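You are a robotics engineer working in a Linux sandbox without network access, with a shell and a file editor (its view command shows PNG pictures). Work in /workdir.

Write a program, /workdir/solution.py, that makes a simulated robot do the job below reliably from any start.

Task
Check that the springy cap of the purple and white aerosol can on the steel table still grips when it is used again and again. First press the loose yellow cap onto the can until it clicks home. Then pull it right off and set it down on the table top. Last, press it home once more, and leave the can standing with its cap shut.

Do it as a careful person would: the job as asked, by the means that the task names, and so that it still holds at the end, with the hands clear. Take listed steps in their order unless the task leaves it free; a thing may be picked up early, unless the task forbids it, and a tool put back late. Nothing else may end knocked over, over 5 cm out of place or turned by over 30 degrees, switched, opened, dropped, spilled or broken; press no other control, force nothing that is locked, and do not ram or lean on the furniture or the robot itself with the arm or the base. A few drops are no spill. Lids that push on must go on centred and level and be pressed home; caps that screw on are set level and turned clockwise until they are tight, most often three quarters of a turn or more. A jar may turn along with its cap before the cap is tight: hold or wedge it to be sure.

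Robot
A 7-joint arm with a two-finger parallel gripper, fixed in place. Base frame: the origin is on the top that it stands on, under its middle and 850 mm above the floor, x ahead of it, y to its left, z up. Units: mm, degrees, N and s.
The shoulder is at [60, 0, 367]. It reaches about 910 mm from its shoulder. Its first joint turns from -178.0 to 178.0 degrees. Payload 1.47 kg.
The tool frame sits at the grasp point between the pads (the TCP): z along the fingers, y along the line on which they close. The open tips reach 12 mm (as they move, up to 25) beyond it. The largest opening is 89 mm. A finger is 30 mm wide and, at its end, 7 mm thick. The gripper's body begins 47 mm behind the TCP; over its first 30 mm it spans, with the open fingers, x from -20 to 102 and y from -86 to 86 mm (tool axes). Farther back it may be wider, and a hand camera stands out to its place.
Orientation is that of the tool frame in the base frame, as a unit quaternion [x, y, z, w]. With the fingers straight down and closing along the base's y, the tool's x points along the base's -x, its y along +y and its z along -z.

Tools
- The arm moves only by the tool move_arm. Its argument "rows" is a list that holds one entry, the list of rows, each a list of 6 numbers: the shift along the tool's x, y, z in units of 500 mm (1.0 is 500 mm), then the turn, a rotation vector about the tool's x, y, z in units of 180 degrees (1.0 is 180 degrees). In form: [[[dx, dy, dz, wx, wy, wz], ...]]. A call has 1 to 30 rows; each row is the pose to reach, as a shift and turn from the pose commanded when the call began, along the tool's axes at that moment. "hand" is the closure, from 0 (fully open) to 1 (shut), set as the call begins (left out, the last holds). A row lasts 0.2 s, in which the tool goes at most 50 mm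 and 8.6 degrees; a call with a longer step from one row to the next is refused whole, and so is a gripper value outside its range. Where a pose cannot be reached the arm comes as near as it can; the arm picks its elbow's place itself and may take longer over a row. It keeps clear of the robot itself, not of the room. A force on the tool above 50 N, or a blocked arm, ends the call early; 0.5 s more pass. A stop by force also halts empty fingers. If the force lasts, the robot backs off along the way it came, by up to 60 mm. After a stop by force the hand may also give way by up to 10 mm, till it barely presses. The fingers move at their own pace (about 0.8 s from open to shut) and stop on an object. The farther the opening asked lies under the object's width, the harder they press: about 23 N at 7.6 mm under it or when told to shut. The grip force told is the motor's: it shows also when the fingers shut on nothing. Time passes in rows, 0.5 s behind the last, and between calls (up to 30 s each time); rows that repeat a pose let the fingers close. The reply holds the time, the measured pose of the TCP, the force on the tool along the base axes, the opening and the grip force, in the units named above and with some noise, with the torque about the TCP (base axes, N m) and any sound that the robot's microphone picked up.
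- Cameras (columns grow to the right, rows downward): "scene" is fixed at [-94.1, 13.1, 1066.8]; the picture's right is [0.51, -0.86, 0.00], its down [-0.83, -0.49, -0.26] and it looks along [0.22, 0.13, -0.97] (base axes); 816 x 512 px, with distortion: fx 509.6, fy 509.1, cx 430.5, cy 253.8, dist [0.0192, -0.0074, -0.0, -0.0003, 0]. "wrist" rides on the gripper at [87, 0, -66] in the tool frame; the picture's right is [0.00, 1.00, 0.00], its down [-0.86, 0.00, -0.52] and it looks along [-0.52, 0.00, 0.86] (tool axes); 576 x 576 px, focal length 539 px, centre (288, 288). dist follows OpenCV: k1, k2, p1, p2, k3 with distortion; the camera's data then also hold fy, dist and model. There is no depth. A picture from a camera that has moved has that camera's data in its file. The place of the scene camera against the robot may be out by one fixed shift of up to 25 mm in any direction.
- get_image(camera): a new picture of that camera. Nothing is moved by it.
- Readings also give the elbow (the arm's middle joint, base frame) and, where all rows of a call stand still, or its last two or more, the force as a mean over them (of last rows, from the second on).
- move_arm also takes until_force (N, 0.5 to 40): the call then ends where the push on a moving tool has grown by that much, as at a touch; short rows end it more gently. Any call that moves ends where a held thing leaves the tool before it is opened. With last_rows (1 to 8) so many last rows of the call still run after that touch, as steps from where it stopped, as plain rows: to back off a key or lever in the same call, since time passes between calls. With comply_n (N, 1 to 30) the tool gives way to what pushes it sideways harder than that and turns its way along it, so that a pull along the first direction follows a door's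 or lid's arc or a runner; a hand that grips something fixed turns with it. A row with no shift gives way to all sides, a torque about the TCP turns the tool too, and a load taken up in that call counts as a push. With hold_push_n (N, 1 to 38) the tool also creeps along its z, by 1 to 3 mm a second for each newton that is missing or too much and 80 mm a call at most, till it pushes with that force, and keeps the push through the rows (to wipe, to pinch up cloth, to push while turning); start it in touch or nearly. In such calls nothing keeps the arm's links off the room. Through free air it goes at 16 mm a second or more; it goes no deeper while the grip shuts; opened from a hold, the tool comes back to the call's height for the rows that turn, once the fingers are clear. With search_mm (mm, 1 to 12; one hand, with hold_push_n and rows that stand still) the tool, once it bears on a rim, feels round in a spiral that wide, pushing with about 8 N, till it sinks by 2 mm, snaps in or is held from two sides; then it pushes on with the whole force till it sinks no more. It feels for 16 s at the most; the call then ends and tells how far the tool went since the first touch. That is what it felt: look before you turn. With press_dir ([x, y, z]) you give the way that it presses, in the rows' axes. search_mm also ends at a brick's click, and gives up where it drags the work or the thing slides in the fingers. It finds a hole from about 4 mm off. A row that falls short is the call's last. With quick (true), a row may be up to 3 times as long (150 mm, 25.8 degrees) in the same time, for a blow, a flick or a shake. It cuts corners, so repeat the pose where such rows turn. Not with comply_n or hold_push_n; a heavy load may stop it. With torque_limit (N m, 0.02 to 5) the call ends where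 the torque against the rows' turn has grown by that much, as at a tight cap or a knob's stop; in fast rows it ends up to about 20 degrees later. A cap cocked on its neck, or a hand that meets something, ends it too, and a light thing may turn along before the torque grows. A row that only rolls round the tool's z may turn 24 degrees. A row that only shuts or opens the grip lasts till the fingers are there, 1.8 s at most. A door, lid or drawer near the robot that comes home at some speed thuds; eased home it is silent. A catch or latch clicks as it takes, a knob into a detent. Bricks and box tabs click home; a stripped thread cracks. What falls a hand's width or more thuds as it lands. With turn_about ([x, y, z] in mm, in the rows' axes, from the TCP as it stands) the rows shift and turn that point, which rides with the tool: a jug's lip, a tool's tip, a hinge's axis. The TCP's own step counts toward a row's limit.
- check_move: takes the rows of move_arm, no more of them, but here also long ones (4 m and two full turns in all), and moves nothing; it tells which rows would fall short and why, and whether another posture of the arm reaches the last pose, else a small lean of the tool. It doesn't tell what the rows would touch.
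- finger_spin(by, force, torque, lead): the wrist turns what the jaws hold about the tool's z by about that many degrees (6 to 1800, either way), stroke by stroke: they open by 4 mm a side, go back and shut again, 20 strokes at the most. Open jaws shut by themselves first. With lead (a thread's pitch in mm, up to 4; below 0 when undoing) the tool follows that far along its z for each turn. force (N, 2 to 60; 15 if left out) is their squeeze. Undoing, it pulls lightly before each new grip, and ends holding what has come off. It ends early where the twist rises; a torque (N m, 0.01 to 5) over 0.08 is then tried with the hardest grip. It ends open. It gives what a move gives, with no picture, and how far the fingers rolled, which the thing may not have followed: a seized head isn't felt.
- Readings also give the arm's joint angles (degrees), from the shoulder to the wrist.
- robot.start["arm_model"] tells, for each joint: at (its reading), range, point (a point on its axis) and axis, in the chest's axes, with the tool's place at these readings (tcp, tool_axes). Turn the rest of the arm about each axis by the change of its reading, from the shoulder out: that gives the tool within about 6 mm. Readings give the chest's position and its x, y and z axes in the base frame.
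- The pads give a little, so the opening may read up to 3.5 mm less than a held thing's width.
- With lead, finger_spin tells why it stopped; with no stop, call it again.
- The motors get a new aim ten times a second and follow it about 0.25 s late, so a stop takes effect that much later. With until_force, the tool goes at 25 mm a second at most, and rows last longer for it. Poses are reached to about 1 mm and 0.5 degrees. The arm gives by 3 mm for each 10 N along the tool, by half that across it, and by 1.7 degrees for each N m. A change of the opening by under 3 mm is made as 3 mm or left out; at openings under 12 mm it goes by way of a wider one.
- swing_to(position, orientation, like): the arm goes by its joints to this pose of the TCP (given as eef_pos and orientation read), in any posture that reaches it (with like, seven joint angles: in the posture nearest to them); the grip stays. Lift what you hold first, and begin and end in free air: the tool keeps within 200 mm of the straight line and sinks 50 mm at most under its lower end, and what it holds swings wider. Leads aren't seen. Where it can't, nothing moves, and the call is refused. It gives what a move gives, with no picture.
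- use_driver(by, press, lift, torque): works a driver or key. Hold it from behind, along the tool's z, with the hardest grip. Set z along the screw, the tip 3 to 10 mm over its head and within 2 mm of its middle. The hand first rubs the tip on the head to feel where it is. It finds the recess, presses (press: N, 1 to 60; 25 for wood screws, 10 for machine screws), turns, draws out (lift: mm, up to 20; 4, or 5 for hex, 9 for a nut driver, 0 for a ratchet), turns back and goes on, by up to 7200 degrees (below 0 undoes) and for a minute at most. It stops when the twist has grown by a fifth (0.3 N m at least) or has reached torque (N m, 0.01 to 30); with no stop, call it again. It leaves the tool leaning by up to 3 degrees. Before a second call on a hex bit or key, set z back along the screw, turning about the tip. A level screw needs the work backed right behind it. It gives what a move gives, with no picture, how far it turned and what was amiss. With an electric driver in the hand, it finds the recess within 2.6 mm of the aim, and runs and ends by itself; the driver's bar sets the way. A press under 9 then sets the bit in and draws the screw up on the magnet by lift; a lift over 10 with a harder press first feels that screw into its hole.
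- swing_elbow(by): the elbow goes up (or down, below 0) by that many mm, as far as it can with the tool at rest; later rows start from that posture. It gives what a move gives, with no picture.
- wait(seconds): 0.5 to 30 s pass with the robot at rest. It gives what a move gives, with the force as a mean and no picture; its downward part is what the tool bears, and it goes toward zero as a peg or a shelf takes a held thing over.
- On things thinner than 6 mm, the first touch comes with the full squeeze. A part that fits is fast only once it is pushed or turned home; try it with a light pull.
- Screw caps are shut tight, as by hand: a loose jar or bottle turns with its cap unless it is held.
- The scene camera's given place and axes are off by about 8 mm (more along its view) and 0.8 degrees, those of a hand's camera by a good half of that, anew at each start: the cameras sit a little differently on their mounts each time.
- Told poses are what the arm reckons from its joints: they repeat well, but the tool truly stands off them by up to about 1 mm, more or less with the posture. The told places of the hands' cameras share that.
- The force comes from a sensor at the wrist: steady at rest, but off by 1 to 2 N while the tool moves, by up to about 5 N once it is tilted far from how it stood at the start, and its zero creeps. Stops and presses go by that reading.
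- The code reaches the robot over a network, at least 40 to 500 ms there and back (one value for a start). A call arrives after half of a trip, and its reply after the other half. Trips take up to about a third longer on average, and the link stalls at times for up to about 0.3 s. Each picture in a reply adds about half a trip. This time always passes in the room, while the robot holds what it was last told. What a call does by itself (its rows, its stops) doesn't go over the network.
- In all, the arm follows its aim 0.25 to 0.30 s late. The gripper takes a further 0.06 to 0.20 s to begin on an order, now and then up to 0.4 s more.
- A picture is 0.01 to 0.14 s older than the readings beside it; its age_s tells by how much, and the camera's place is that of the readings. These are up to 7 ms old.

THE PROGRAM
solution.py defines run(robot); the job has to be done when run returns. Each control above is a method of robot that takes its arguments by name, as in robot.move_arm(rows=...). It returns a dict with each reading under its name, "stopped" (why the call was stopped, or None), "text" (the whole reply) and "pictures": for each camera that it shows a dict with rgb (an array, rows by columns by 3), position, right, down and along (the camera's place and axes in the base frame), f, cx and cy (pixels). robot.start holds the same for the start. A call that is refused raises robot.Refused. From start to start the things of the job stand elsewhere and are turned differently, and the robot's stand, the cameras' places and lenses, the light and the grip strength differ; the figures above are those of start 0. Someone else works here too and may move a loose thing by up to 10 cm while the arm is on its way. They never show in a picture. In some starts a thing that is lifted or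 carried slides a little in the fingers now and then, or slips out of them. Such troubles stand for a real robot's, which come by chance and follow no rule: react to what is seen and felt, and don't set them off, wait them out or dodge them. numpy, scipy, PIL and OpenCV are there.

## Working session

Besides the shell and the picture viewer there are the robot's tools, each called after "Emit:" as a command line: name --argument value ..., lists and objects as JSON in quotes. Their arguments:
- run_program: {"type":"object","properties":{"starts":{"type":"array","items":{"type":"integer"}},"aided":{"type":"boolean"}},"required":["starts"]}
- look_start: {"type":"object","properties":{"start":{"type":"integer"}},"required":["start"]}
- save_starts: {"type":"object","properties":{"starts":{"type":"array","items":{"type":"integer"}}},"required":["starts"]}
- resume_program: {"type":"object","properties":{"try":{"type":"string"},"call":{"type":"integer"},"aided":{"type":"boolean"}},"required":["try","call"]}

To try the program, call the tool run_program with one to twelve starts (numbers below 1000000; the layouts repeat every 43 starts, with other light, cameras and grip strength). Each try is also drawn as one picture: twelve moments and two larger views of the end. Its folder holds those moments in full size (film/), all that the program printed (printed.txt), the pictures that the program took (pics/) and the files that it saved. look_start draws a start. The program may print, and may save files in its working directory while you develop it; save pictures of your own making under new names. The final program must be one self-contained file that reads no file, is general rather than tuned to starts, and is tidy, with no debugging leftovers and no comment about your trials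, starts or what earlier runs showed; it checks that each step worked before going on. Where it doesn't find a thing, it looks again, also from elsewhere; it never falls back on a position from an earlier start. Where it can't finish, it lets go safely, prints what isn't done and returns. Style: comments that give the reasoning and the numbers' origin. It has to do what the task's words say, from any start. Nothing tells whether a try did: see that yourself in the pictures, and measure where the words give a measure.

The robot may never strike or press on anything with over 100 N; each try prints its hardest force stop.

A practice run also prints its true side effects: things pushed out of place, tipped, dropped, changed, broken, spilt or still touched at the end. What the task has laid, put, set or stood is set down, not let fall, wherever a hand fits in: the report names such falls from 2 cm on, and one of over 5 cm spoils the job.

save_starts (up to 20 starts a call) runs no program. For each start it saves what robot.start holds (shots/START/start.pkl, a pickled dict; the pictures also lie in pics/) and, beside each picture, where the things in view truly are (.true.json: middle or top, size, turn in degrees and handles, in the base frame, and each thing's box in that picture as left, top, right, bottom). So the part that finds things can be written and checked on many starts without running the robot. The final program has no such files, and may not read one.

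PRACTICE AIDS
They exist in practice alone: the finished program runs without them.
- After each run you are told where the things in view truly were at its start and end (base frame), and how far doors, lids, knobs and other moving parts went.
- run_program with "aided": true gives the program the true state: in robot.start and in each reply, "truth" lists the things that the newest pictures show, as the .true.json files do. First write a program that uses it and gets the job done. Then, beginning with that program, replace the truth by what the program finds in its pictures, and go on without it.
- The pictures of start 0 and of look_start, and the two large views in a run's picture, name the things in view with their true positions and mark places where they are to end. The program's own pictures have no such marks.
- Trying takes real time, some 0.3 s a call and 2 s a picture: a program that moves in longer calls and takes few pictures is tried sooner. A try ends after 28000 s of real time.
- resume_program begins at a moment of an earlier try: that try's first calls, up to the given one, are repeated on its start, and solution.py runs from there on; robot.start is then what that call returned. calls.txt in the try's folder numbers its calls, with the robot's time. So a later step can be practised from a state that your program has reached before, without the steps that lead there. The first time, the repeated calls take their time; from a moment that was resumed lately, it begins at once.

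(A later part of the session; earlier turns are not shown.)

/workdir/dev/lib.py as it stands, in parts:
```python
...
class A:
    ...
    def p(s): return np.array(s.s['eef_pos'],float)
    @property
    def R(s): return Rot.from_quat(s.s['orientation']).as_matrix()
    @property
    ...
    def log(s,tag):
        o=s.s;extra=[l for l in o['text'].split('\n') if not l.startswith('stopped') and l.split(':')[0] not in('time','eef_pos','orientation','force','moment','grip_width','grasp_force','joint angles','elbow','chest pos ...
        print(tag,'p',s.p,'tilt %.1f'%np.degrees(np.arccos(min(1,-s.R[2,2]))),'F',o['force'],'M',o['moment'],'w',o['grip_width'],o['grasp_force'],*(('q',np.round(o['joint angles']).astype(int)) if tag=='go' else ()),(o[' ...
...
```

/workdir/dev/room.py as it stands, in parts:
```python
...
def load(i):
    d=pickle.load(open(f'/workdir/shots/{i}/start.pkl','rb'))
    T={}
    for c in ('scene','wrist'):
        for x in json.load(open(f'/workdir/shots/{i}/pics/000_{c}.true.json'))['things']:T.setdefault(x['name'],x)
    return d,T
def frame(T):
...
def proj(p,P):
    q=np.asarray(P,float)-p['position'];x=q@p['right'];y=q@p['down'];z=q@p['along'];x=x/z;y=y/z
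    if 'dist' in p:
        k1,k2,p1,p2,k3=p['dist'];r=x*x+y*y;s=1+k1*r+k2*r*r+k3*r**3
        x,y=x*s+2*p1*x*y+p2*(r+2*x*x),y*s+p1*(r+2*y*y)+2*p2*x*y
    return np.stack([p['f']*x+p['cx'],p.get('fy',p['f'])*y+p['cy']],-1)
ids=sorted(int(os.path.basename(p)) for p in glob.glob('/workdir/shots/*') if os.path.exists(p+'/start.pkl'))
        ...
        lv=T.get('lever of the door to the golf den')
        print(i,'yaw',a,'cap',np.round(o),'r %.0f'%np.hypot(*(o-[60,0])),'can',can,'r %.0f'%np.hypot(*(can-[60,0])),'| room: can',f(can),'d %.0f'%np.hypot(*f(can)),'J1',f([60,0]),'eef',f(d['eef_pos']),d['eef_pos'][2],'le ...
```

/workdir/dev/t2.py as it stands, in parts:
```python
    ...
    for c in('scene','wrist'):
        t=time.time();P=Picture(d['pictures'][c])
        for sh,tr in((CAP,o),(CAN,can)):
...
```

View /workdir/dev/m.jpg

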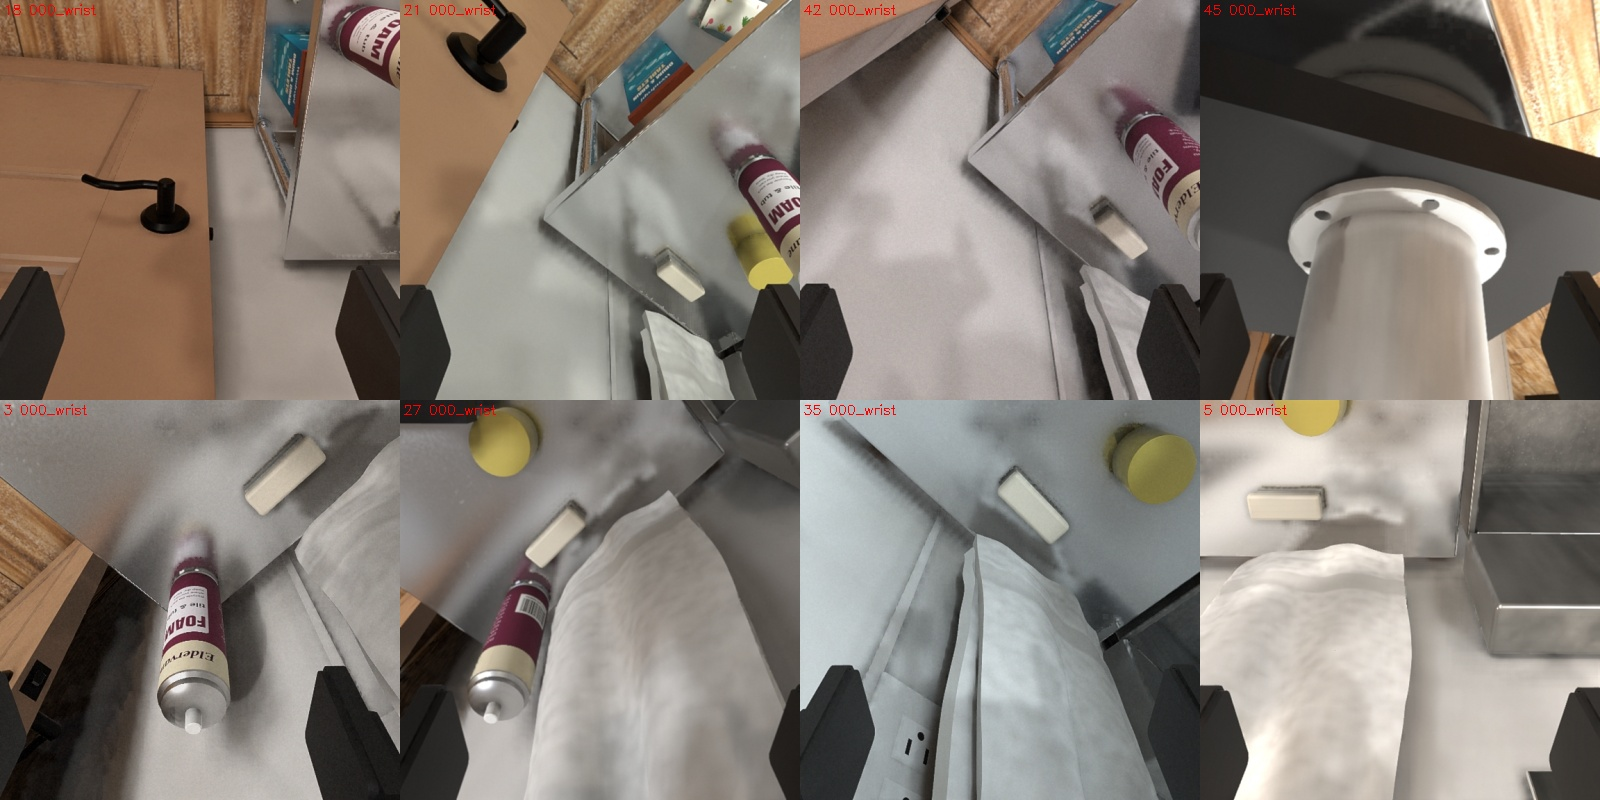

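```bash
cd /workdir/dev; cat > main.py <<'E'
"""Press the cap onto the aerosol can, pull it off, set it down and press it on again."""
import cv2
import numpy as np
from scipy.ndimage import map_coordinates
from scipy.optimize import least_squares
from scipy.spatial.transform import Rotation

UP = np.array([0.0, 0.0, 1.0])

RADIUS = 33.0
CAP_HEIGHT = 60.0
CAN_HEIGHT = 230.0
SEAT = 200.0
BAND = (10.0, 152.0)
CAN_WEIGHT = 5.0

FIRST_AXIS = np.array([60.0, 0.0])
PLATE_LOW = np.array([-150.0, -135.0])
PLATE_HIGH = np.array([135.0, 212.0])
PLATE_TOP = 100.0

LEAN = 12.0
GRIP = 33.0
TRAVEL = 340.0


class Failure(Exception):
    """A step could not be done."""


# ---------------------------------------------------------------- geometry

def wrap(angle):
    return (angle + 180) % 360 - 180


def heading(angle):
    return np.array([np.cos(np.radians(angle)), np.sin(np.radians(angle))])


def polar(place):
    x, y = place[:2] - FIRST_AXIS
    return np.degrees(np.arctan2(y, x)), np.hypot(x, y)


def distance(a, b):
    return np.linalg.norm(a[..., :2] - b[..., :2], axis=-1)


def at(place, height):
    return np.array([place[0], place[1], height])


def hand_axes(yaw):
    return Rotation.from_euler("ZXY", [yaw, 180, -LEAN], degrees=True)


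def plate_gap(places):
    places = places[..., :2]
    beyond = np.maximum(PLATE_LOW - places, places - PLATE_HIGH)
    return np.linalg.norm(np.maximum(beyond, 0), axis=-1) + np.minimum(beyond.max(-1), 0)


def line(corners, count):
    corners = np.array(corners, float)
    return np.concatenate([np.linspace(a, b, count) for a, b in zip(corners, corners[1:])])


HAND = np.concatenate([
    line([(-20, -86, -47), (20, -86, -47), (102, -45, -47), (102, 45, -47),
          (20, 86, -47), (-20, 86, -47), (-20, -86, -47)], 12),
    line([(-15, -55, 15), (15, -55, 15)], 3), line([(-15, 55, 15), (15, 55, 15)], 3),
    line([(-40, -50, -110), (-40, 50, -110)], 8)])


def choose_bearing(place, height, present, can=None):
    azimuth, radius = polar(place)

    def cost(bearing):
        hand = hand_axes(azimuth + bearing).apply(HAND) + at(place, height)
        gaps = [25.0, *plate_gap(hand[hand[:, 2] < PLATE_TOP + 10])]
        if can is not None:
            gaps += [*(distance(hand, can) - RADIUS)]
        wrist = radius - 76 + 51 * heading(bearing)[0]
        reach = distance(hand, FIRST_AXIS).max()
        return (8 * (25 - min(gaps)) + 4 * max(0, (145 if height < 150 else 115) - wrist)
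                + max(0, reach - 320) + 0.15 * abs(bearing) + 0.05 * abs(bearing - present))

    return min(range(-180, 181, 5), key=cost)


def ring_pose(azimuth, bearing):
    radius = 215 - 35 * heading(bearing)[0]
    return at(FIRST_AXIS + radius * heading(azimuth), TRAVEL), hand_axes(azimuth + bearing)


def plan_rub(can, rests):
    azimuth, radius = polar(can)
    via = FIRST_AXIS + min(radius, 240) * heading(azimuth)
    options = []
    for normal in np.array([(1, 0), (0, 1), (0, -1)], float):
        for slide in np.arange(-200, 201, 8):
            on_edge = np.clip(1000 * normal + slide * abs(normal[::-1]), PLATE_LOW + 12, PLATE_HIGH - 12)
            spot = on_edge + (12 + RADIUS) * normal
            way = np.linspace(via, spot + 8 * normal, 30)
            room = max(distance(spot, rest) for rest in rests)
            cost = (distance(via, spot) + 20 * max(0, RADIUS + 5 - plate_gap(way[3:]).min())
                    + 20 * max(0, 150 - polar(spot)[1]) + 5 * max(0, 110 - room))
            options.append((cost, via, spot, normal))
    return min(options, key=lambda option: option[0])[1:]


# ---------------------------------------------------------------- seeing

class Shape:
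    def __init__(self, name, low, high, solid_top, least_match):
        self.name, self.low, self.high = name, low, high
        self.solid_top, self.least_match = solid_top, least_match

    def outline(self, eye, count):
        facing = np.arctan2(eye[..., 1], eye[..., 0])[..., None]
        half = np.arccos(RADIUS / np.maximum(np.hypot(eye[..., 0], eye[..., 1]), RADIUS + 1))[..., None]
        t = (np.arange(count) + 0.5) / count
        top = half + 2 * t * (np.pi - half if self.solid_top else -half)
        turn = facing[..., None] + np.stack([half * (2 * t - 1), half + 0 * t, top, 0 * t - half], -2)
        z = self.low + (self.high - self.low) * np.stack([0 * t, t, 0 * t + 1, 1 - t])
        return np.stack([RADIUS * np.cos(turn), RADIUS * np.sin(turn), z + 0 * turn], -1)


CAP = Shape("cap", 0.0, CAP_HEIGHT, True, 0.4)
CAN = Shape("can", *BAND, False, 0.25)


def tipped(tilt):
    return Rotation.from_rotvec([tilt[0], tilt[1], 0], degrees=True)


class Picture:
    def __init__(self, data):
        self.eye = np.array(data["position"], float)
        self.axes = np.array([data["right"], data["down"], data["along"]], float)
        self.focal = np.array([data["f"], data.get("fy", data["f"])], float)
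        self.centre = np.array([data["cx"], data["cy"]], float)
        self.dist = data.get("dist", (0, 0, 0, 0, 0))
        rgb = np.asarray(data["rgb"], np.float32)
        self.size = np.array(rgb.shape[1::-1])
        top = rgb.max(2)
        grey = rgb[(top - rgb.min(2) < 0.25 * top) & (top > 50) & (top < 245)]
        if len(grey) > 1000:
            rgb = rgb / np.median(grey / grey.mean(1, keepdims=True), axis=0)
        red, green, blue = cv2.split(cv2.GaussianBlur(rgb, (0, 0), 1.0))
        excess = 2 * green - red - blue
        total = red + green + blue + 30
        self.tint = {CAP: excess, CAN: -excess}
        self.mask = {CAP: np.clip(np.minimum(excess, red - blue) / total / 0.07 - 0.5, 0, 1),
                     CAN: np.clip(np.minimum(-excess, 4 * (blue - green)) / total / 0.11 - 0.5, 0, 1)}

    def pixels(self, points):
        seen = (points - self.eye) @ self.axes.T
        xy = np.clip(seen[..., :2] / np.maximum(seen[..., 2:], 1), -1.5, 1.5)
        r2 = (xy ** 2).sum(-1, keepdims=True)
        k1, k2, _, _, k3 = self.dist
        return xy * (1 + r2 * (k1 + r2 * (k2 + r2 * k3))) * self.focal + self.centre

    def inside(self, pixels):
        return ((pixels > 1) & (pixels < self.size - 2)).all(-1)

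    @staticmethod
    def sample(image, pixels):
        flat = map_coordinates(image, [pixels[..., 1].ravel(), pixels[..., 0].ravel()], order=1)
        return flat.reshape(pixels.shape[:-1])

    def contour(self, points):
        pixels = self.pixels(points)
        along = np.gradient(pixels, axis=-2)
        normals = along[..., ::-1] * [-1, 1] / (np.linalg.norm(along, axis=-1, keepdims=True) + 1e-9)
        scale = self.focal[0] / np.linalg.norm(points - self.eye, axis=-1, keepdims=True)
        return pixels, normals, scale

    def best_match(self, shape, feet):
        pixels, normals, scale = self.contour(shape.outline(self.eye - feet, 10) + feet[:, None, None])
        inner, middle, outer = (pixels + normals * scale * mm for mm in (-4, -1.5, 4))
        mask = self.mask[shape]
        gain = np.maximum(self.sample(mask, inner), self.sample(mask, middle)) - self.sample(mask, outer)
        weight = (self.inside(inner) & self.inside(outer)) * np.array([[0.5], [1], [1.5], [1]])
        scores = (gain * weight).sum((1, 2)) / np.maximum(weight.sum((1, 2)), 24)
        return feet[scores.argmax()], scores.max()

    def search(self, shape):
        grid = np.arange(-520, 521, 4.0)
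        feet = np.stack(np.meshgrid(grid, grid, [0.0]), -1).reshape(-1, 3) + at(FIRST_AXIS, 0)
        feet = feet[(distance(feet, FIRST_AXIS) < 520) & (plate_gap(feet) > -10)]
        near = cv2.dilate(np.uint8(self.mask[shape] > 0.5), np.ones((15, 15)))
        feet = feet[self.sample(near, self.pixels(feet[:, None] + np.outer([shape.low, shape.high], UP))).any(1)]
        return self.best_match(shape, feet) if len(feet) else (None, 0.0)

    def edges(self, shape, points, reach):
        pixels, normals, scale = self.contour(points)
        offsets = np.maximum(reach * scale, 4) * np.linspace(-1, 1, 41)
        probes = pixels[..., None, :] + normals[..., None, :] * offsets[..., None]
        profile = self.sample(self.tint[shape], probes)
        drop = -np.gradient(profile, axis=-1) / np.gradient(offsets, axis=-1)
        peak = drop.max(-1, keepdims=True)
        best = np.take_along_axis(offsets, drop.argmax(-1)[..., None], -1)
        crest = np.maximum(drop - 0.5 * peak, 0) * (abs(offsets - best) < 4) + 1e-9
        shift = (crest * offsets).sum(-1, keepdims=True) / crest.sum(-1, keepdims=True)
        found = pixels + normals * shift
        good = (self.inside(probes).all(-1) & (peak[..., 0] > 3)
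                & (self.sample(self.mask[shape], found - 3 * normals) > 0.5)
                & (self.sample(self.mask[shape], found + 5 * normals) < 0.5))
        return found, normals, good

    def fit(self, shape, foot, height_doubt, tilt_doubt):
        pose = np.array([*foot, 0.0, 0.0])
        prior, doubt = pose.copy(), np.array([30, 30, height_doubt, tilt_doubt, tilt_doubt])
        for reach in (8, 5, 3, 1.5):
            turn = tipped(pose[3:])
            own = shape.outline(turn.inv().apply(self.eye - pose[:3]), 30)
            found, normals, good = self.edges(shape, own @ turn.as_matrix().T + pose[:3], reach)
            if good.sum() < 20:
                return None

            def misfit(trial):
                points = tipped(trial[3:]).apply(own[good]) + trial[:3]
                off = ((self.pixels(points) - found[good]) * normals[good]).sum(1) / (0.5 * reach)
                return np.r_[np.sign(off) * np.sqrt(np.log1p(off ** 2)) * 0.25 * reach, (trial - prior) / doubt]

            pose = least_squares(misfit, pose, max_nfev=30).x
        return pose[:3], tipped(pose[3:]).apply(UP)

    def standing(self, shape):
        foot, score = self.search(shape)
        return self.fit(shape, foot, 4, 0.5) if score > shape.least_match else None

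    def cap_near(self, rim, spread):
        steps = [np.arange(-half, half + 1, 3.0) for half in spread]
        foot, score = self.best_match(CAP, rim + np.stack(np.meshgrid(*steps), -1).reshape(-1, 3))
        return self.fit(CAP, foot, 20, 4) if score > CAP.least_match else None


# ---------------------------------------------------------------- moving

class Arm:
    def __init__(self, robot):
        self.robot = robot
        self.state = robot.start
        self.shut = False

    @property
    def position(self):
        return np.array(self.state["eef_pos"], float)

    @property
    def axes(self):
        return Rotation.from_quat(self.state["orientation"])

    @property
    def yaw(self):
        x, y, _ = self.axes.apply([0, 1, 0])
        return np.degrees(np.arctan2(x, -y))

    @property
    def bearing(self):
        bearing = wrap(self.yaw - polar(self.position)[0])
        if abs(bearing) > 120 and bearing * self.state["joint angles"][6] > 0:
            bearing -= 360 * np.sign(bearing)
        return bearing

    @property
    def force(self):
        return np.array(self.state.get("mean force", self.state["force"]), float)

    @property
    def holding(self):
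        return self.shut and self.state["grip_width"] > 45

    def heard(self, sound):
        return sound in self.state["text"].partition("heard")[2]

    def look(self, camera="wrist"):
        return Picture(self.robot.get_image(camera=camera)["pictures"][camera])

    def grip(self, shut):
        self.shut = shut
        self.state = self.robot.move_arm(rows=[[[0] * 6] * 5], hand=float(shut))

    def shift(self, offsets, **options):
        rows = [[*row, 0, 0, 0] for row in (self.axes.inv().apply(offsets) / 500).tolist()]
        self.state = self.robot.move_arm(rows=[rows], **options)

    def follow(self, poses, step=40.0, **options):
        path, (start, begin) = [], (self.position, self.axes)
        for end, finish in poses:
            turn = (begin.inv() * finish).as_rotvec(degrees=True)
            count = int(max(np.linalg.norm(end - start) / step, np.linalg.norm(turn) / 7.5)) + 1
            path += [(start + t * (end - start), begin * Rotation.from_rotvec(t * turn, degrees=True))
                     for t in np.arange(1, count + 1) / count]
            start, begin = end, finish
        for first in range(0, len(path), 25):
            part, back = path[first:first + 25], self.axes.inv()
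            rows = [[*back.apply(place - self.position) / 500, *(back * axes).as_rotvec() / np.pi]
                    for place, axes in part]
            self.state = self.robot.move_arm(rows=[np.array(rows).tolist()], **options)
            place, axes = part[-1]
            if (self.state["stopped"] or np.linalg.norm(place - self.position) > 10
                    or (axes.inv() * self.axes).magnitude() > np.radians(5)):
                return False
        return True

    def move(self, position, axes=None, **options):
        return self.follow([(position, self.axes if axes is None else axes)], **options)

    def rise(self, height=TRAVEL):
        if self.position[2] < height - 5:
            self.move(at(self.position, height))

    def travel(self, place, bearing):
        self.rise()
        start, end = polar(self.position)[0], polar(place)[0]
        poses = []
        if distance(self.position, place) > 60 or abs(bearing - self.bearing) > 20:
            corners = np.array([(start, self.bearing), (start, np.clip(self.bearing, -90, 90)),
                                (end, np.clip(bearing, -90, 90)), (end, bearing)])
            poses.append(ring_pose(*corners[0]))
            for a, b in zip(corners, corners[1:]):
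                count = int(np.ceil(max(abs(b[0] - a[0]), abs(sum(b - a)), abs(b[1] - a[1]) / 2) / 7))
                poses += [ring_pose(*corner) for corner in np.linspace(a, b, count + 1)[1:]]
        return self.follow(poses + [(at(place, TRAVEL), hand_axes(end + bearing))])


# ---------------------------------------------------------------- the job

class Job:
    def __init__(self, robot):
        self.arm = Arm(robot)
        self.place = {CAP: None, CAN: None}
        self.rests = []
        self.empty_force = np.zeros(3)
        self.route = []
        self.let_go_at = None

    # -- finding

    def note(self, picture):
        seen = set()
        for shape in (CAN,) if self.arm.holding else (CAN, CAP):
            found = picture.standing(shape)
            if found:
                self.place[shape] = found[0][:2]
                seen.add(shape)
        return seen

    def find(self, *shapes):
        arm, missing = self.arm, set(shapes)
        for _ in range(2):
            scene = arm.look("scene")
            for shape in [shape for shape in shapes if shape in missing]:
                hint, score = scene.search(shape)
                hint = hint if score > 0.1 else self.place[shape]
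                if shape not in missing:
                    continue
                aim = polar(arm.position if hint is None else hint)[0]
                ahead = 22 if arm.holding else 38
                side = 1 if aim < -90 else -1 if aim > 60 else np.sign(arm.bearing) or 1
                side = -1 if aim > 60 else side
                views = [(aim + side * ahead, 90 * side)] if hint is not None else []
                views += sorted(((azimuth, 90 * side) for azimuth in range(-125, 106, 38 if not arm.holding else 23)),
                                key=lambda view: abs(view[0] - side * ahead - aim))
                for azimuth, bearing in views:
                    arm.travel(ring_pose(azimuth, bearing)[0], bearing)
                    missing -= self.note(arm.look())
                    if shape not in missing:
                        break
            if not missing:
                return
        raise Failure("the " + " and the ".join(shape.name for shape in missing) + " cannot be found")

    # -- the cap alone

    def go_over(self, place, height, bearing=None, can=None):
        if bearing is None:
            bearing = choose_bearing(place, height, self.arm.bearing, can)
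        if not self.arm.travel(place, bearing):
            raise Failure("the arm cannot get there")

    def pick_cap(self):
        arm = self.arm
        for _ in range(5):
            arm.grip(False)
            aim = self.place[CAP]
            self.go_over(aim, GRIP, can=self.place[CAN])
            axes = arm.axes
            arm.move(at(aim, 270), axes)
            if not arm.move(at(aim, 140), axes, until_force=10) or CAP not in self.note(arm.look()):
                self.find(CAP, CAN)
                continue
            if distance(aim, self.place[CAP]) > 25:
                continue
            aim = self.place[CAP]
            arm.move(at(aim, 100), axes)
            if arm.move(at(aim, GRIP), axes, until_force=8):
                arm.grip(True)
                arm.move(at(aim, 80), axes, step=15)
                arm.rise()
                if arm.holding:
                    self.rests = self.rests or [aim]
                    return
            arm.grip(False)
            self.find(CAP)
        raise Failure("the cap could not be picked up")

    def held_cap(self, picture):
        return picture.cap_near(self.arm.position - (GRIP + 18) * UP, (15, 15, 33))

    def set_down_cap(self, rest):
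        arm = self.arm
        self.go_over(rest, GRIP, can=self.place[CAN])
        self.place[CAP] = rest
        held = arm.holding and self.held_cap(arm.look())
        if not held:
            return False
        below = arm.position[2] - held[0][2]
        arm.move(at(rest, 270))
        arm.move(at(rest, below + 15), until_force=8)
        if not arm.state["stopped"]:
            arm.move(at(rest, below - 10), step=2.5, until_force=5)
        if not arm.holding:
            return False
        if abs(arm.position[2] - below) > 12:
            raise Failure("the cap meets something above the table")
        arm.grip(False)
        arm.move(at(arm.position, 140), step=20)
        return CAP in self.note(arm.look())

    # -- pressing

    def line_up(self):
        """Returns the gap between rim and seat"""
        arm = self.arm
        held = self.held_cap(arm.look())
        if not held:
            return None
        arm.move(arm.position + (SEAT + 55 - held[0][2]) * UP, step=25)
        for _ in range(8):
            picture = arm.look()
            held, can = self.held_cap(picture), picture.standing(CAN)
            if not held or not can or not arm.holding:
                return None
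            (rim, cap_axis), (foot, can_axis) = held, can
            self.place[CAN] = foot[:2]
            seat = foot + SEAT * can_axis
            gap, off = rim[2] - seat[2], distance(rim, seat)
            lean = np.cross(cap_axis, can_axis)
            self.debug(rim, cap_axis, seat, can_axis)
            if off > 40:
                return None
            if gap > 40 and np.linalg.norm(lean) > np.radians(3):
                turn = Rotation.from_rotvec(lean)
                arm.move(at(seat, rim[2]) + turn.apply(arm.position - rim), turn * arm.axes, step=10)
            elif gap < 25 and off < 0.6:
                return gap
            else:
                across = at(seat - rim, 0)
                down = (18 - gap) * UP if off < 12 else 0 * UP
                arm.shift([across / 2, across, across + down / 3, across + down * 2 / 3, across + down, across + down])
        return None

    def debug(self, *a):
        pass

    def press_cap(self, bearing=None):
        arm = self.arm
        for _ in range(6):
            if not arm.holding:
                self.pick_cap()
            self.go_over(self.place[CAN], SEAT + GRIP, bearing)
            gap = self.line_up() if arm.holding else None
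            if gap is None:
                if arm.holding:
                    self.find(CAN)
                else:
                    arm.grip(False)
                    self.find(CAP, CAN)
                continue
            arm.shift(np.outer(np.linspace(0, gap + 12, 16)[1:], -UP), until_force=17)
            if arm.heard("snap"):
                self.release()
                return
            arm.rise()
        raise Failure("the cap did not click home")

    def release(self):
        arm = self.arm
        self.let_go_at = arm.position
        arm.grip(False)
        arm.move(at(arm.position, SEAT + 95), step=20)

    def shut_can(self):
        """The middle of the cap's rim if the can stands with its cap home"""
        picture = self.arm.look()
        can = picture.standing(CAN)
        if not can:
            return None
        self.place[CAN] = can[0][:2]
        seat = can[0] + SEAT * can[1]
        cap = picture.cap_near(seat, (6, 6, 12))
        if cap:
            self.debug(*cap, seat, can[1])
        return seat if cap and np.linalg.norm(cap[0] - seat) < 4 else None

    # -- the can by its cap

    def bears_can(self):
        return self.arm.holding and self.empty_force[2] - self.arm.force[2] > 0.6 * CAN_WEIGHT

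    def grip_can(self):
        arm = self.arm
        for _ in range(3):
            seat = self.shut_can()
            if seat is None or distance(seat, arm.position) > 30:
                if seat is None:
                    self.find(CAN)
                self.go_over(self.place[CAN], SEAT + GRIP)
                arm.move(at(arm.position, SEAT + 95))
                continue
            aim = self.let_go_at if distance(seat, self.let_go_at) < 9 else seat
            arm.move(at(aim, SEAT + 90))
            if arm.move(at(aim, SEAT + GRIP), until_force=8):
                arm.shift(np.zeros((3, 3)))
                self.empty_force = arm.force
                arm.grip(True)
                if arm.holding:
                    return
            self.release()
        raise Failure("the capped can could not be gripped")

    def lift(self, height):
        self.arm.shift(np.outer([0.2, 0.4, 0.6, 0.8, 1, 1, 1], height * UP))

    def carry(self, route):
        arm = self.arm
        height = arm.position[2]
        nearest = min(range(len(route)), key=lambda k: distance(route[k][0], arm.position)
                      + abs(wrap(route[k][1] - arm.yaw)))
        for place, yaw in route[nearest:]:
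            if not self.bears_can() or not arm.move(at(place, height), hand_axes(yaw), step=13):
                return False
            self.place[CAN] = arm.position[:2]
        return self.bears_can()

    def stand_can(self, force):
        self.arm.shift(np.outer(np.arange(1, 21) * 2.0, -UP), until_force=force)

    def rub(self, normal):
        arm, inward = self.arm, -at(normal, 0)
        self.stand_can(4)
        arm.shift(np.outer([2, 4, 4, 4, 4], UP))
        free = arm.force
        advance = 4.0
        for stroke in range(14):
            rows = [inward * advance * t for t in (1 / 3, 2 / 3, 1)]
            rows += [rows[-1] + UP * z for z in (*np.linspace(1.25, 10, 8), 10, 10)]
            arm.shift(rows)
            if arm.heard("pop") or not self.bears_can():
                return
            push = (free - arm.force) @ inward
            arm.shift([-4 * inward, -4 * inward - 5 * UP, -4 * inward - 10 * UP])
            advance = 4 + (2 if push < 0.7 else 0.7 if push < 2 else -1.5)

    def pull_cap(self):
        arm = self.arm
        normal = None
        for _ in range(4):
            self.grip_can()
            if normal is None:
                home = arm.position[:2]
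                self.rests.append(home)
                via, spot, normal = plan_rub(home, self.rests)
                self.route = self.plan_route(home, via, spot + 8 * normal)
            self.lift(10)
            if self.carry(self.route):
                self.rub(normal)
            self.lift(10)
            if arm.holding and not self.bears_can():
                bearing = arm.bearing
                arm.move(at(arm.position, SEAT + 95), step=15)
                return bearing
            if arm.holding:
                arm.shift([at(normal, 0) * 4])
                self.stand_can(17)
            self.release()
        raise Failure("the cap did not come off")

    def plan_route(self, home, via, end):
        first = self.arm.bearing
        last = choose_bearing(end, SEAT + GRIP, first)
        lengths = np.cumsum([0, distance(home, via), distance(via, end)]) + [0, 0.01, 0.02]
        count = int(max(lengths[-1] / 25, abs(last - first) / 8)) + 2
        route = []
        for t in np.linspace(0, 1, count):
            place = np.array([np.interp(t * lengths[-1], lengths, part) for part in zip(home, via, end)])
            route.append((place, polar(place)[0] + first + (last - first) * t * t))
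        return route

    def return_can(self):
        arm = self.arm
        for _ in range(4):
            if distance(self.place[CAN], self.route[0][0]) < 15:
                return
            self.grip_can()
            self.lift(10)
            if not self.carry(self.route[::-1]):
                self.lift(10)
                if arm.holding and not self.bears_can():
                    bearing = arm.bearing
                    self.press_cap(bearing)
                    continue
            if arm.holding:
                self.stand_can(17)
            self.release()
        raise Failure("the can is not back in its place")

    def let_go(self):
        arm = self.arm
        if self.bears_can():
            self.stand_can(8)
        elif arm.holding and self.rests:
            self.set_down_cap(self.rests[0])
        arm.grip(False)


def run(robot):
    job = Job(robot)
    try:
        job.find(CAN, CAP)
        job.press_cap()
        bearing = job.pull_cap()
        if CAN not in job.note(job.arm.look()):
            job.find(CAN)
        rest = job.rests[0] if distance(job.rests[0], job.place[CAN]) > 100 else \
            max(job.rests, key=lambda rest: distance(rest, job.place[CAN]))
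        if not job.set_down_cap(rest):
            job.arm.grip(False)
            job.find(CAP)
        job.press_cap(bearing)
        job.return_can()
        if job.shut_can() is None:
            raise Failure("the cap does not look shut")
        print("Done")
    except (Failure, robot.Refused) as reason:
        print("Not done:", reason)
        job.let_go()
    job.arm.rise()
E
cat > dbg.py <<'E'


# ---- development logging (not part of the final program)
import sys, json
np.set_printoptions(precision=1, suppress=True, linewidth=200)
class Spy:
    def __init__(s, r):
        s.r = r; s.start = r.start; s.Refused = r.Refused; s.n = 0; s.truth = {}; s.log = []; s.last = r.start
    def where(s):
        f = sys._getframe(2); names = []
        while f and f.f_code.co_name != 'run':
            if f.f_code.co_name not in ('follow', 'move', 'shift', 'g'): names.append(f.f_code.co_name)
            f = f.f_back
        return '/'.join(names[::-1])
    def __getattr__(s, name):
        def g(**k):
            s.n += 1
            if s.n > 700: raise RuntimeError('too many calls')
            o = getattr(s.r, name)(**k)
            if name == 'get_image':
                s.truth = {t['name']: t for t in o.get('truth', []) or [] if t['name'] in ('lid', 'aerosol can')}
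                s.log.append(dict(n=s.n, cam=k['camera'], where=s.where(), truth=s.truth, p=list(s.last['eef_pos']), q=list(s.last['orientation']), w=s.last['grip_width']))
                json.dump(s.log, open('piclog.json', 'w'), default=lambda a: np.asarray(a).tolist())
                print(s.n, s.where(), 'PIC', k['camera'], [(n[:3], t['centre'], t['tilt']) for n, t in s.truth.items()])
            elif 'eef_pos' in o:
                s.last = o
                extra = [l[:110] for l in o['text'].split('\n') if l.startswith('heard') or 'reach' in l]
                print(s.n, 't%.0f' % o['time'], s.where(), np.array(o['eef_pos']), 'F', np.array(o.get('mean force', o['force'])), 'w', o['grip_width'],
                      np.round(o['joint angles']).astype(int) if 'travel' in s.where() else '', (o['stopped'] or '')[:50], extra or '')
            return o
        return g
def _debug(self, rim, ca, seat, na):
    print('    rim', rim, 'tilt', np.degrees(ca[:2]), 'seat', seat, 'tilt', np.degrees(na[:2]), 'diff', rim - seat)
Job.debug = _debug
_run = run
def run(robot):
    _run(Spy(robot))
E
cat > t3.py <<'E'
from room import load,frame,ids
from main import *
np.set_printoptions(precision=0,suppress=True,linewidth=200)
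print(hand_axes(0).as_matrix().round(2).tolist(), hand_axes(30).apply([0,1,0]).round(2).tolist())
for i in ids[:42]:
    d,T=load(i);o,R,a=frame(T);can=np.array(T['aerosol can']['centre'][:2]);f=lambda p:(p[...,:2]-o)@R
    def clr(place,h,b,can=None):
        H=hand_axes(polar(place)[0]+b).apply(HAND)+at(place,h);q=f(H)
        tw=np.hypot(np.maximum(0,abs(q[:,0]+8)-100),np.maximum(0,140-q[:,1])).min()
        return '%4d wall%4.0f tow%4.0f pl%3.0f can%4.0f rw%4.0f'%(b,220-q[:,1].max(),tw,min([99,*plate_gap(H[H[:,2]<110])]),99 if can is None else distance(H,can).min()-33,polar(place)[1]-76+51*heading(b)[0])
    b=choose_bearing(o,GRIP,0,can);b2=choose_bearing(can,233,b);via,spot,n=plan_rub(can,[o,can]);b3=choose_bearing(spot+8*n,233,b2)
    rest=o if distance(o,spot)>100 else can;b4=choose_bearing(rest,GRIP,b3,spot)
    w=f(line([can,via,spot],40));br=np.hypot(np.maximum(0,abs(w[:,0]-50)-45),np.maximum(0,abs(w[:,1]-120)-16)).min()-33
    print('%2d'%i,'cap',clr(o,33,b,can),'| can',clr(can,233,b2)[:21],'| spot',spot,n,b3,'ang %.0f'%(wrap(2*(polar(spot)[0]+b3+90-np.degrees(np.arctan2(n[1],n[0]))))/2),'d %.0f br %.0f edge %.0f'%(distance(spot,can),br,264-f(spot)[0]),'| rest',rest is o,clr(rest,33,b4,spot))
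E
python t3.py
```

```text
[[0.98, 0.0, -0.21], [-0.0, -1.0, -0.0], [-0.21, 0.0, -0.98]] [0.5, -0.87, 0.0]
 0 cap    0 wall 111 tow  31 pl 38 can  61 rw 244 | can  -90 wall  87 tow  48 | spot [168. 184.] [1. 0.] -60 ang 90 d 33 br 55 edge 125 | rest True    0 wall 111 tow  31 pl 38 can  47 rw 244
 1 cap  -90 wall 129 tow  49 pl 43 can 108 rw 169 | can  -70 wall 236 tow 237 | spot [  32. -168.] [ 0. -1.] 0 ang 81 d 58 br 210 edge 67 | rest True  -90 wall 129 tow  49 pl 43 can 110 rw 169
 2 cap    0 wall 107 tow  27 pl 69 can  73 rw 281 | can    0 wall 138 tow  73 | spot [168. 176.] [1. 0.] 0 ang -32 d 1 br 115 edge 120 | rest True    0 wall 107 tow  27 pl 69 can  74 rw 281
 3 cap    0 wall 103 tow  23 pl 44 can 160 rw 252 | can -180 wall  31 tow  47 | spot [168. 128.] [1. 0.] 0 ang -40 d 251 br 86 edge 135 | rest True    0 wall 103 tow  23 pl 44 can  78 rw 252
 4 cap  -90 wall 129 tow  49 pl 43 can  47 rw 169 | can -125 wall 218 tow 186 | spot [ 104. -168.] [ 0. -1.] 0 ang -75 d 70 br 140 edge 118 | rest True  -90 wall 129 tow  49 pl 43 can  39 rw 169
 5 cap  -90 wall 130 tow  50 pl 63 can  92 rw 166 | can    0 wall 161 tow 147 | spot [ 168. -123.] [1. 0.] 0 ang 41 d 57 br 174 edge 41 | rest True  -90 wall 130 tow  50 pl 63 can 121 rw 166
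 6 cap    0 wall 111 tow  31 pl 38 can  91 rw 244 | can -180 wall  78 tow  15 | spot [168. 184.] [1. 0.] -60 ang 90 d 107 br 44 edge 125 | rest True    0 wall 111 tow  31 pl 38 can  48 rw 244
 7 cap    0 wall 107 tow  27 pl 69 can 113 rw 281 | can    0 wall 145 tow  87 | spot [168. 144.] [1. 0.] 0 ang -37 d 37 br 138 edge 97 | rest True    0 wall 107 tow  27 pl 69 can 106 rw 281
 8 cap   70 wall 130 tow  50 pl 59 can  37 rw 224 | can    0 wall 216 tow 136 | spot [  40. -168.] [ 0. -1.] 0 ang 83 d 3 br 181 edge 204 | rest True   70 wall 130 tow  50 pl 59 can  40 rw 224
 9 cap    0 wall 103 tow  23 pl 44 can 142 rw 252 | can -180 wall 110 tow  85 | spot [168. 112.] [1. 0.] 0 ang -44 d 190 br 123 edge 124 | rest True    0 wall 103 tow  23 pl 44 can  94 rw 252
10 cap    0 wall 105 tow  25 pl 99 can  42 rw 258 | can    0 wall 195 tow 115 | spot [  96. -168.] [ 0. -1.] 0 ang -78 d 21 br 162 edge 260 | rest True    0 wall 105 tow  25 pl 99 can  62 rw 258
11 cap   35 wall 129 tow  49 pl 17 can  21 rw 243 | can  150 wall 170 tow  90 | spot [168. 168.] [1. 0.] 0 ang -33 d 60 br 56 edge 163 | rest True    0 wall 103 tow  23 pl 43 can  38 rw 252
12 cap    0 wall 103 tow  23 pl 43 can 106 rw 172 | can  180 wall  53 tow   2 | spot [ 168. -104.] [1. 0.] 0 ang 46 d 199 br 42 edge 60 | rest True    0 wall 103 tow  23 pl 43 can 126 rw 172
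13 cap    0 wall 110 tow  30 pl 99 can 162 rw 195 | can    0 wall 301 tow 242 | spot [ 104. -168.] [ 0. -1.] 0 ang -75 d 26 br 256 edge 96 | rest True    0 wall 110 tow  30 pl 99 can 152 rw 195
14 cap    0 wall 110 tow  30 pl 99 can 100 rw 195 | can    0 wall 232 tow 172 | spot [ 123. -168.] [ 0. -1.] 0 ang -69 d 49 br 195 edge 96 | rest True    0 wall 110 tow  30 pl 99 can 136 rw 195
15 cap    0 wall 102 tow  22 pl 84 can  37 rw 222 | can    0 wall 142 tow  62 | spot [  32. -168.] [ 0. -1.] 0 ang 81 d 25 br 110 edge 146 | rest True    0 wall 102 tow  22 pl 84 can  56 rw 222
16 cap  -70 wall 123 tow  43 pl 67 can  92 rw 167 | can    0 wall 193 tow 155 | spot [ 168. -123.] [1. 0.] 0 ang 41 d 43 br 180 edge 91 | rest True  -70 wall 123 tow  43 pl 67 can  83 rw 167
17 cap    0 wall 103 tow  23 pl 43 can  96 rw 252 | can -180 wall  97 tow  26 | spot [168. 144.] [1. 0.] 0 ang -37 d 173 br 64 edge 146 | rest True    0 wall 103 tow  23 pl 43 can  62 rw 252
18 cap    0 wall 110 tow  30 pl 99 can 179 rw 195 | can  -70 wall 339 tow 316 | spot [ 104. -168.] [ 0. -1.] 0 ang -75 d 53 br 256 edge 96 | rest True    0 wall 110 tow  30 pl 99 can 152 rw 195
19 cap    5 wall 105 tow  25 pl 46 can  26 rw 252 | can  145 wall 149 tow  69 | spot [168. 160.] [1. 0.] 0 ang -34 d 69 br 60 edge 158 | rest True    0 wall 103 tow  23 pl 43 can  46 rw 252
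20 cap    0 wall 103 tow  23 pl 44 can 177 rw 252 | can -180 wall  21 tow  61 | spot [168. 120.] [1. 0.] 0 ang -42 d 269 br 96 edge 130 | rest True    0 wall 103 tow  23 pl 44 can  86 rw 252
21 cap   70 wall 126 tow  46 pl 32 can  85 rw 183 | can   65 wall 178 tow 100 | spot [  64. -168.] [ 0. -1.] 0 ang -89 d 54 br 148 edge 190 | rest True   70 wall 126 tow  46 pl 32 can  72 rw 183
22 cap    0 wall 103 tow  23 pl 43 can  90 rw 172 | can -125 wall 122 tow 118 | spot [ 168. -112.] [1. 0.] 0 ang 44 d 109 br 88 edge 52 | rest True    0 wall 103 tow  23 pl 43 can 132 rw 172
23 cap   70 wall 126 tow  46 pl 31 can 122 rw 183 | can   70 wall 203 tow 135 | spot [  24. -168.] [ 0. -1.] 0 ang 78 d 57 br 177 edge 162 | rest True   70 wall 126 tow  46 pl 31 can 111 rw 183
24 cap   70 wall 126 tow  46 pl 31 can  87 rw 183 | can    0 wall 225 tow 154 | spot [  56. -168.] [ 0. -1.] 0 ang 89 d 17 br 183 edge 185 | rest True   70 wall 126 tow  46 pl 31 can  79 rw 183
25 cap  -90 wall 130 tow  50 pl 63 can  39 rw 166 | can    0 wall 128 tow  97 | spot [ 168. -104.] [1. 0.] 0 ang 46 d 88 br 125 edge 60 | rest True  -90 wall 130 tow  50 pl 63 can 106 rw 166
26 cap  -25 wall 108 tow  28 pl 26 can  60 rw 225 | can -180 wall  83 tow   6 | spot [168. 136.] [1. 0.] 0 ang -38 d 192 br 21 edge 192 | rest False -180 wall  83 tow   6 pl 98 can  44 rw 226
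27 cap  -25 wall 108 tow  28 pl 26 can  91 rw 225 | can -180 wall  31 tow   0 | spot [168. 136.] [1. 0.] 0 ang -38 d 245 br 24 edge 192 | rest False -180 wall  31 tow   0 pl 99 can  97 rw 279
28 cap    0 wall 107 tow  27 pl 69 can 132 rw 281 | can -165 wall 160 tow 118 | spot [168. 136.] [1. 0.] 0 ang -38 d 121 br 125 edge 91 | rest True    0 wall 107 tow  27 pl 69 can 113 rw 281
29 cap    0 wall 110 tow  30 pl 99 can 123 rw 195 | can    0 wall 255 tow 195 | spot [ 123. -168.] [ 0. -1.] 0 ang -69 d 39 br 215 edge 96 | rest True    0 wall 110 tow  30 pl 99 can 136 rw 195
30 cap    0 wall 103 tow  23 pl 43 can 136 rw 172 | can -180 wall  66 tow  54 | spot [ 168. -112.] [1. 0.] 0 ang 44 d 171 br 89 edge 52 | rest True    0 wall 103 tow  23 pl 43 can 132 rw 172
31 cap    0 wall 107 tow  27 pl 69 can  64 rw 281 | can -180 wall 113 tow  45 | spot [168. 184.] [1. 0.] -60 ang 90 d 118 br 37 edge 125 | rest True    0 wall 107 tow  27 pl 69 can  66 rw 281
32 cap  -90 wall 130 tow  50 pl 42 can  43 rw 168 | can    0 wall 184 tow 136 | spot [  96. -168.] [ 0. -1.] 0 ang -78 d 18 br 163 edge 113 | rest True  -90 wall 130 tow  50 pl 42 can  46 rw 168
33 cap    0 wall 103 tow  23 pl 43 can 108 rw 252 | can -180 wall  94 tow  34 | spot [168. 136.] [1. 0.] 0 ang -38 d 182 br 76 edge 141 | rest True    0 wall 103 tow  23 pl 43 can  70 rw 252
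34 cap   90 wall 134 tow  54 pl 55 can  69 rw 169 | can    0 wall 169 tow  99 | spot [ 123. -168.] [ 0. -1.] 0 ang -69 d 6 br 143 edge 132 | rest True   90 wall 134 tow  54 pl 55 can  70 rw 169
35 cap  140 wall 187 tow 107 pl 76 can 126 rw 146 | can    0 wall 198 tow 178 | spot [  80. -168.] [ 0. -1.] 0 ang -83 d 21 br 203 edge 52 | rest True  140 wall 187 tow 107 pl 76 can 114 rw 146
36 cap    0 wall 110 tow  30 pl 99 can 140 rw 195 | can -120 wall 319 tow 247 | spot [ 123. -168.] [ 0. -1.] 0 ang -69 d 61 br 224 edge 96 | rest True    0 wall 110 tow  30 pl 99 can 136 rw 195
37 cap   70 wall 131 tow  51 pl 58 can  54 rw 167 | can    0 wall 148 tow  68 | spot [ 168. -104.] [1. 0.] 0 ang 46 d 87 br 117 edge 110 | rest True  -70 wall 123 tow  43 pl 67 can  67 rw 167
38 cap   70 wall 126 tow  46 pl 32 can 125 rw 183 | can   60 wall 221 tow 147 | spot [  24. -168.] [ 0. -1.] 0 ang 78 d 45 br 189 edge 162 | rest True   70 wall 126 tow  46 pl 32 can 111 rw 183
40 cap    0 wall 103 tow  23 pl 43 can 102 rw 172 | can -180 wall  71 tow  14 | spot [ 168. -104.] [1. 0.] 0 ang 46 d 177 br 54 edge 60 | rest True    0 wall 103 tow  23 pl 43 can 125 rw 172
41 cap -180 wall 184 tow 104 pl 33 can  29 rw 167 | can    0 wall 194 tow 118 | spot [   8. -168.] [ 0. -1.] 0 ang 73 d 21 br 167 edge 122 | rest True -180 wall 184 tow 104 pl 33 can  36 rw 167
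42 cap   10 wall 102 tow  22 pl 65 can  28 rw 170 | can    0 wall  93 tow  39 | spot [ 123. -168.] [ 0. -1.] 0 ang -69 d 33 br 71 edge 131 | rest True    0 wall 102 tow  22 pl 57 can  30 rw 171
```

```bash
cd /workdir/dev; python - <<'E'
s=open('main.py').read()
s=s.replace("""            room = max(distance(spot, rest) for rest in rests)
""","""            crowding = min(12 * k + max(0, 110 - distance(spot, rest)) for k, rest in enumerate(rests))
""").replace("5 * max(0, 110 - room))","5 * crowding)")
s=s.replace("PLATE_LOW = np.array([-150.0, -135.0])","PLATE_LOW = np.array([-150.0, -140.0])").replace("PLATE_HIGH = np.array([135.0, 212.0])","PLATE_HIGH = np.array([140.0, 212.0])")
open('main.py','w').write(s)
E
cat > mk.sh <<'E'
cat /workdir/dev/main.py /workdir/dev/dbg.py > /workdir/solution.py
E
sh mk.sh
```

```text
(no output)
```

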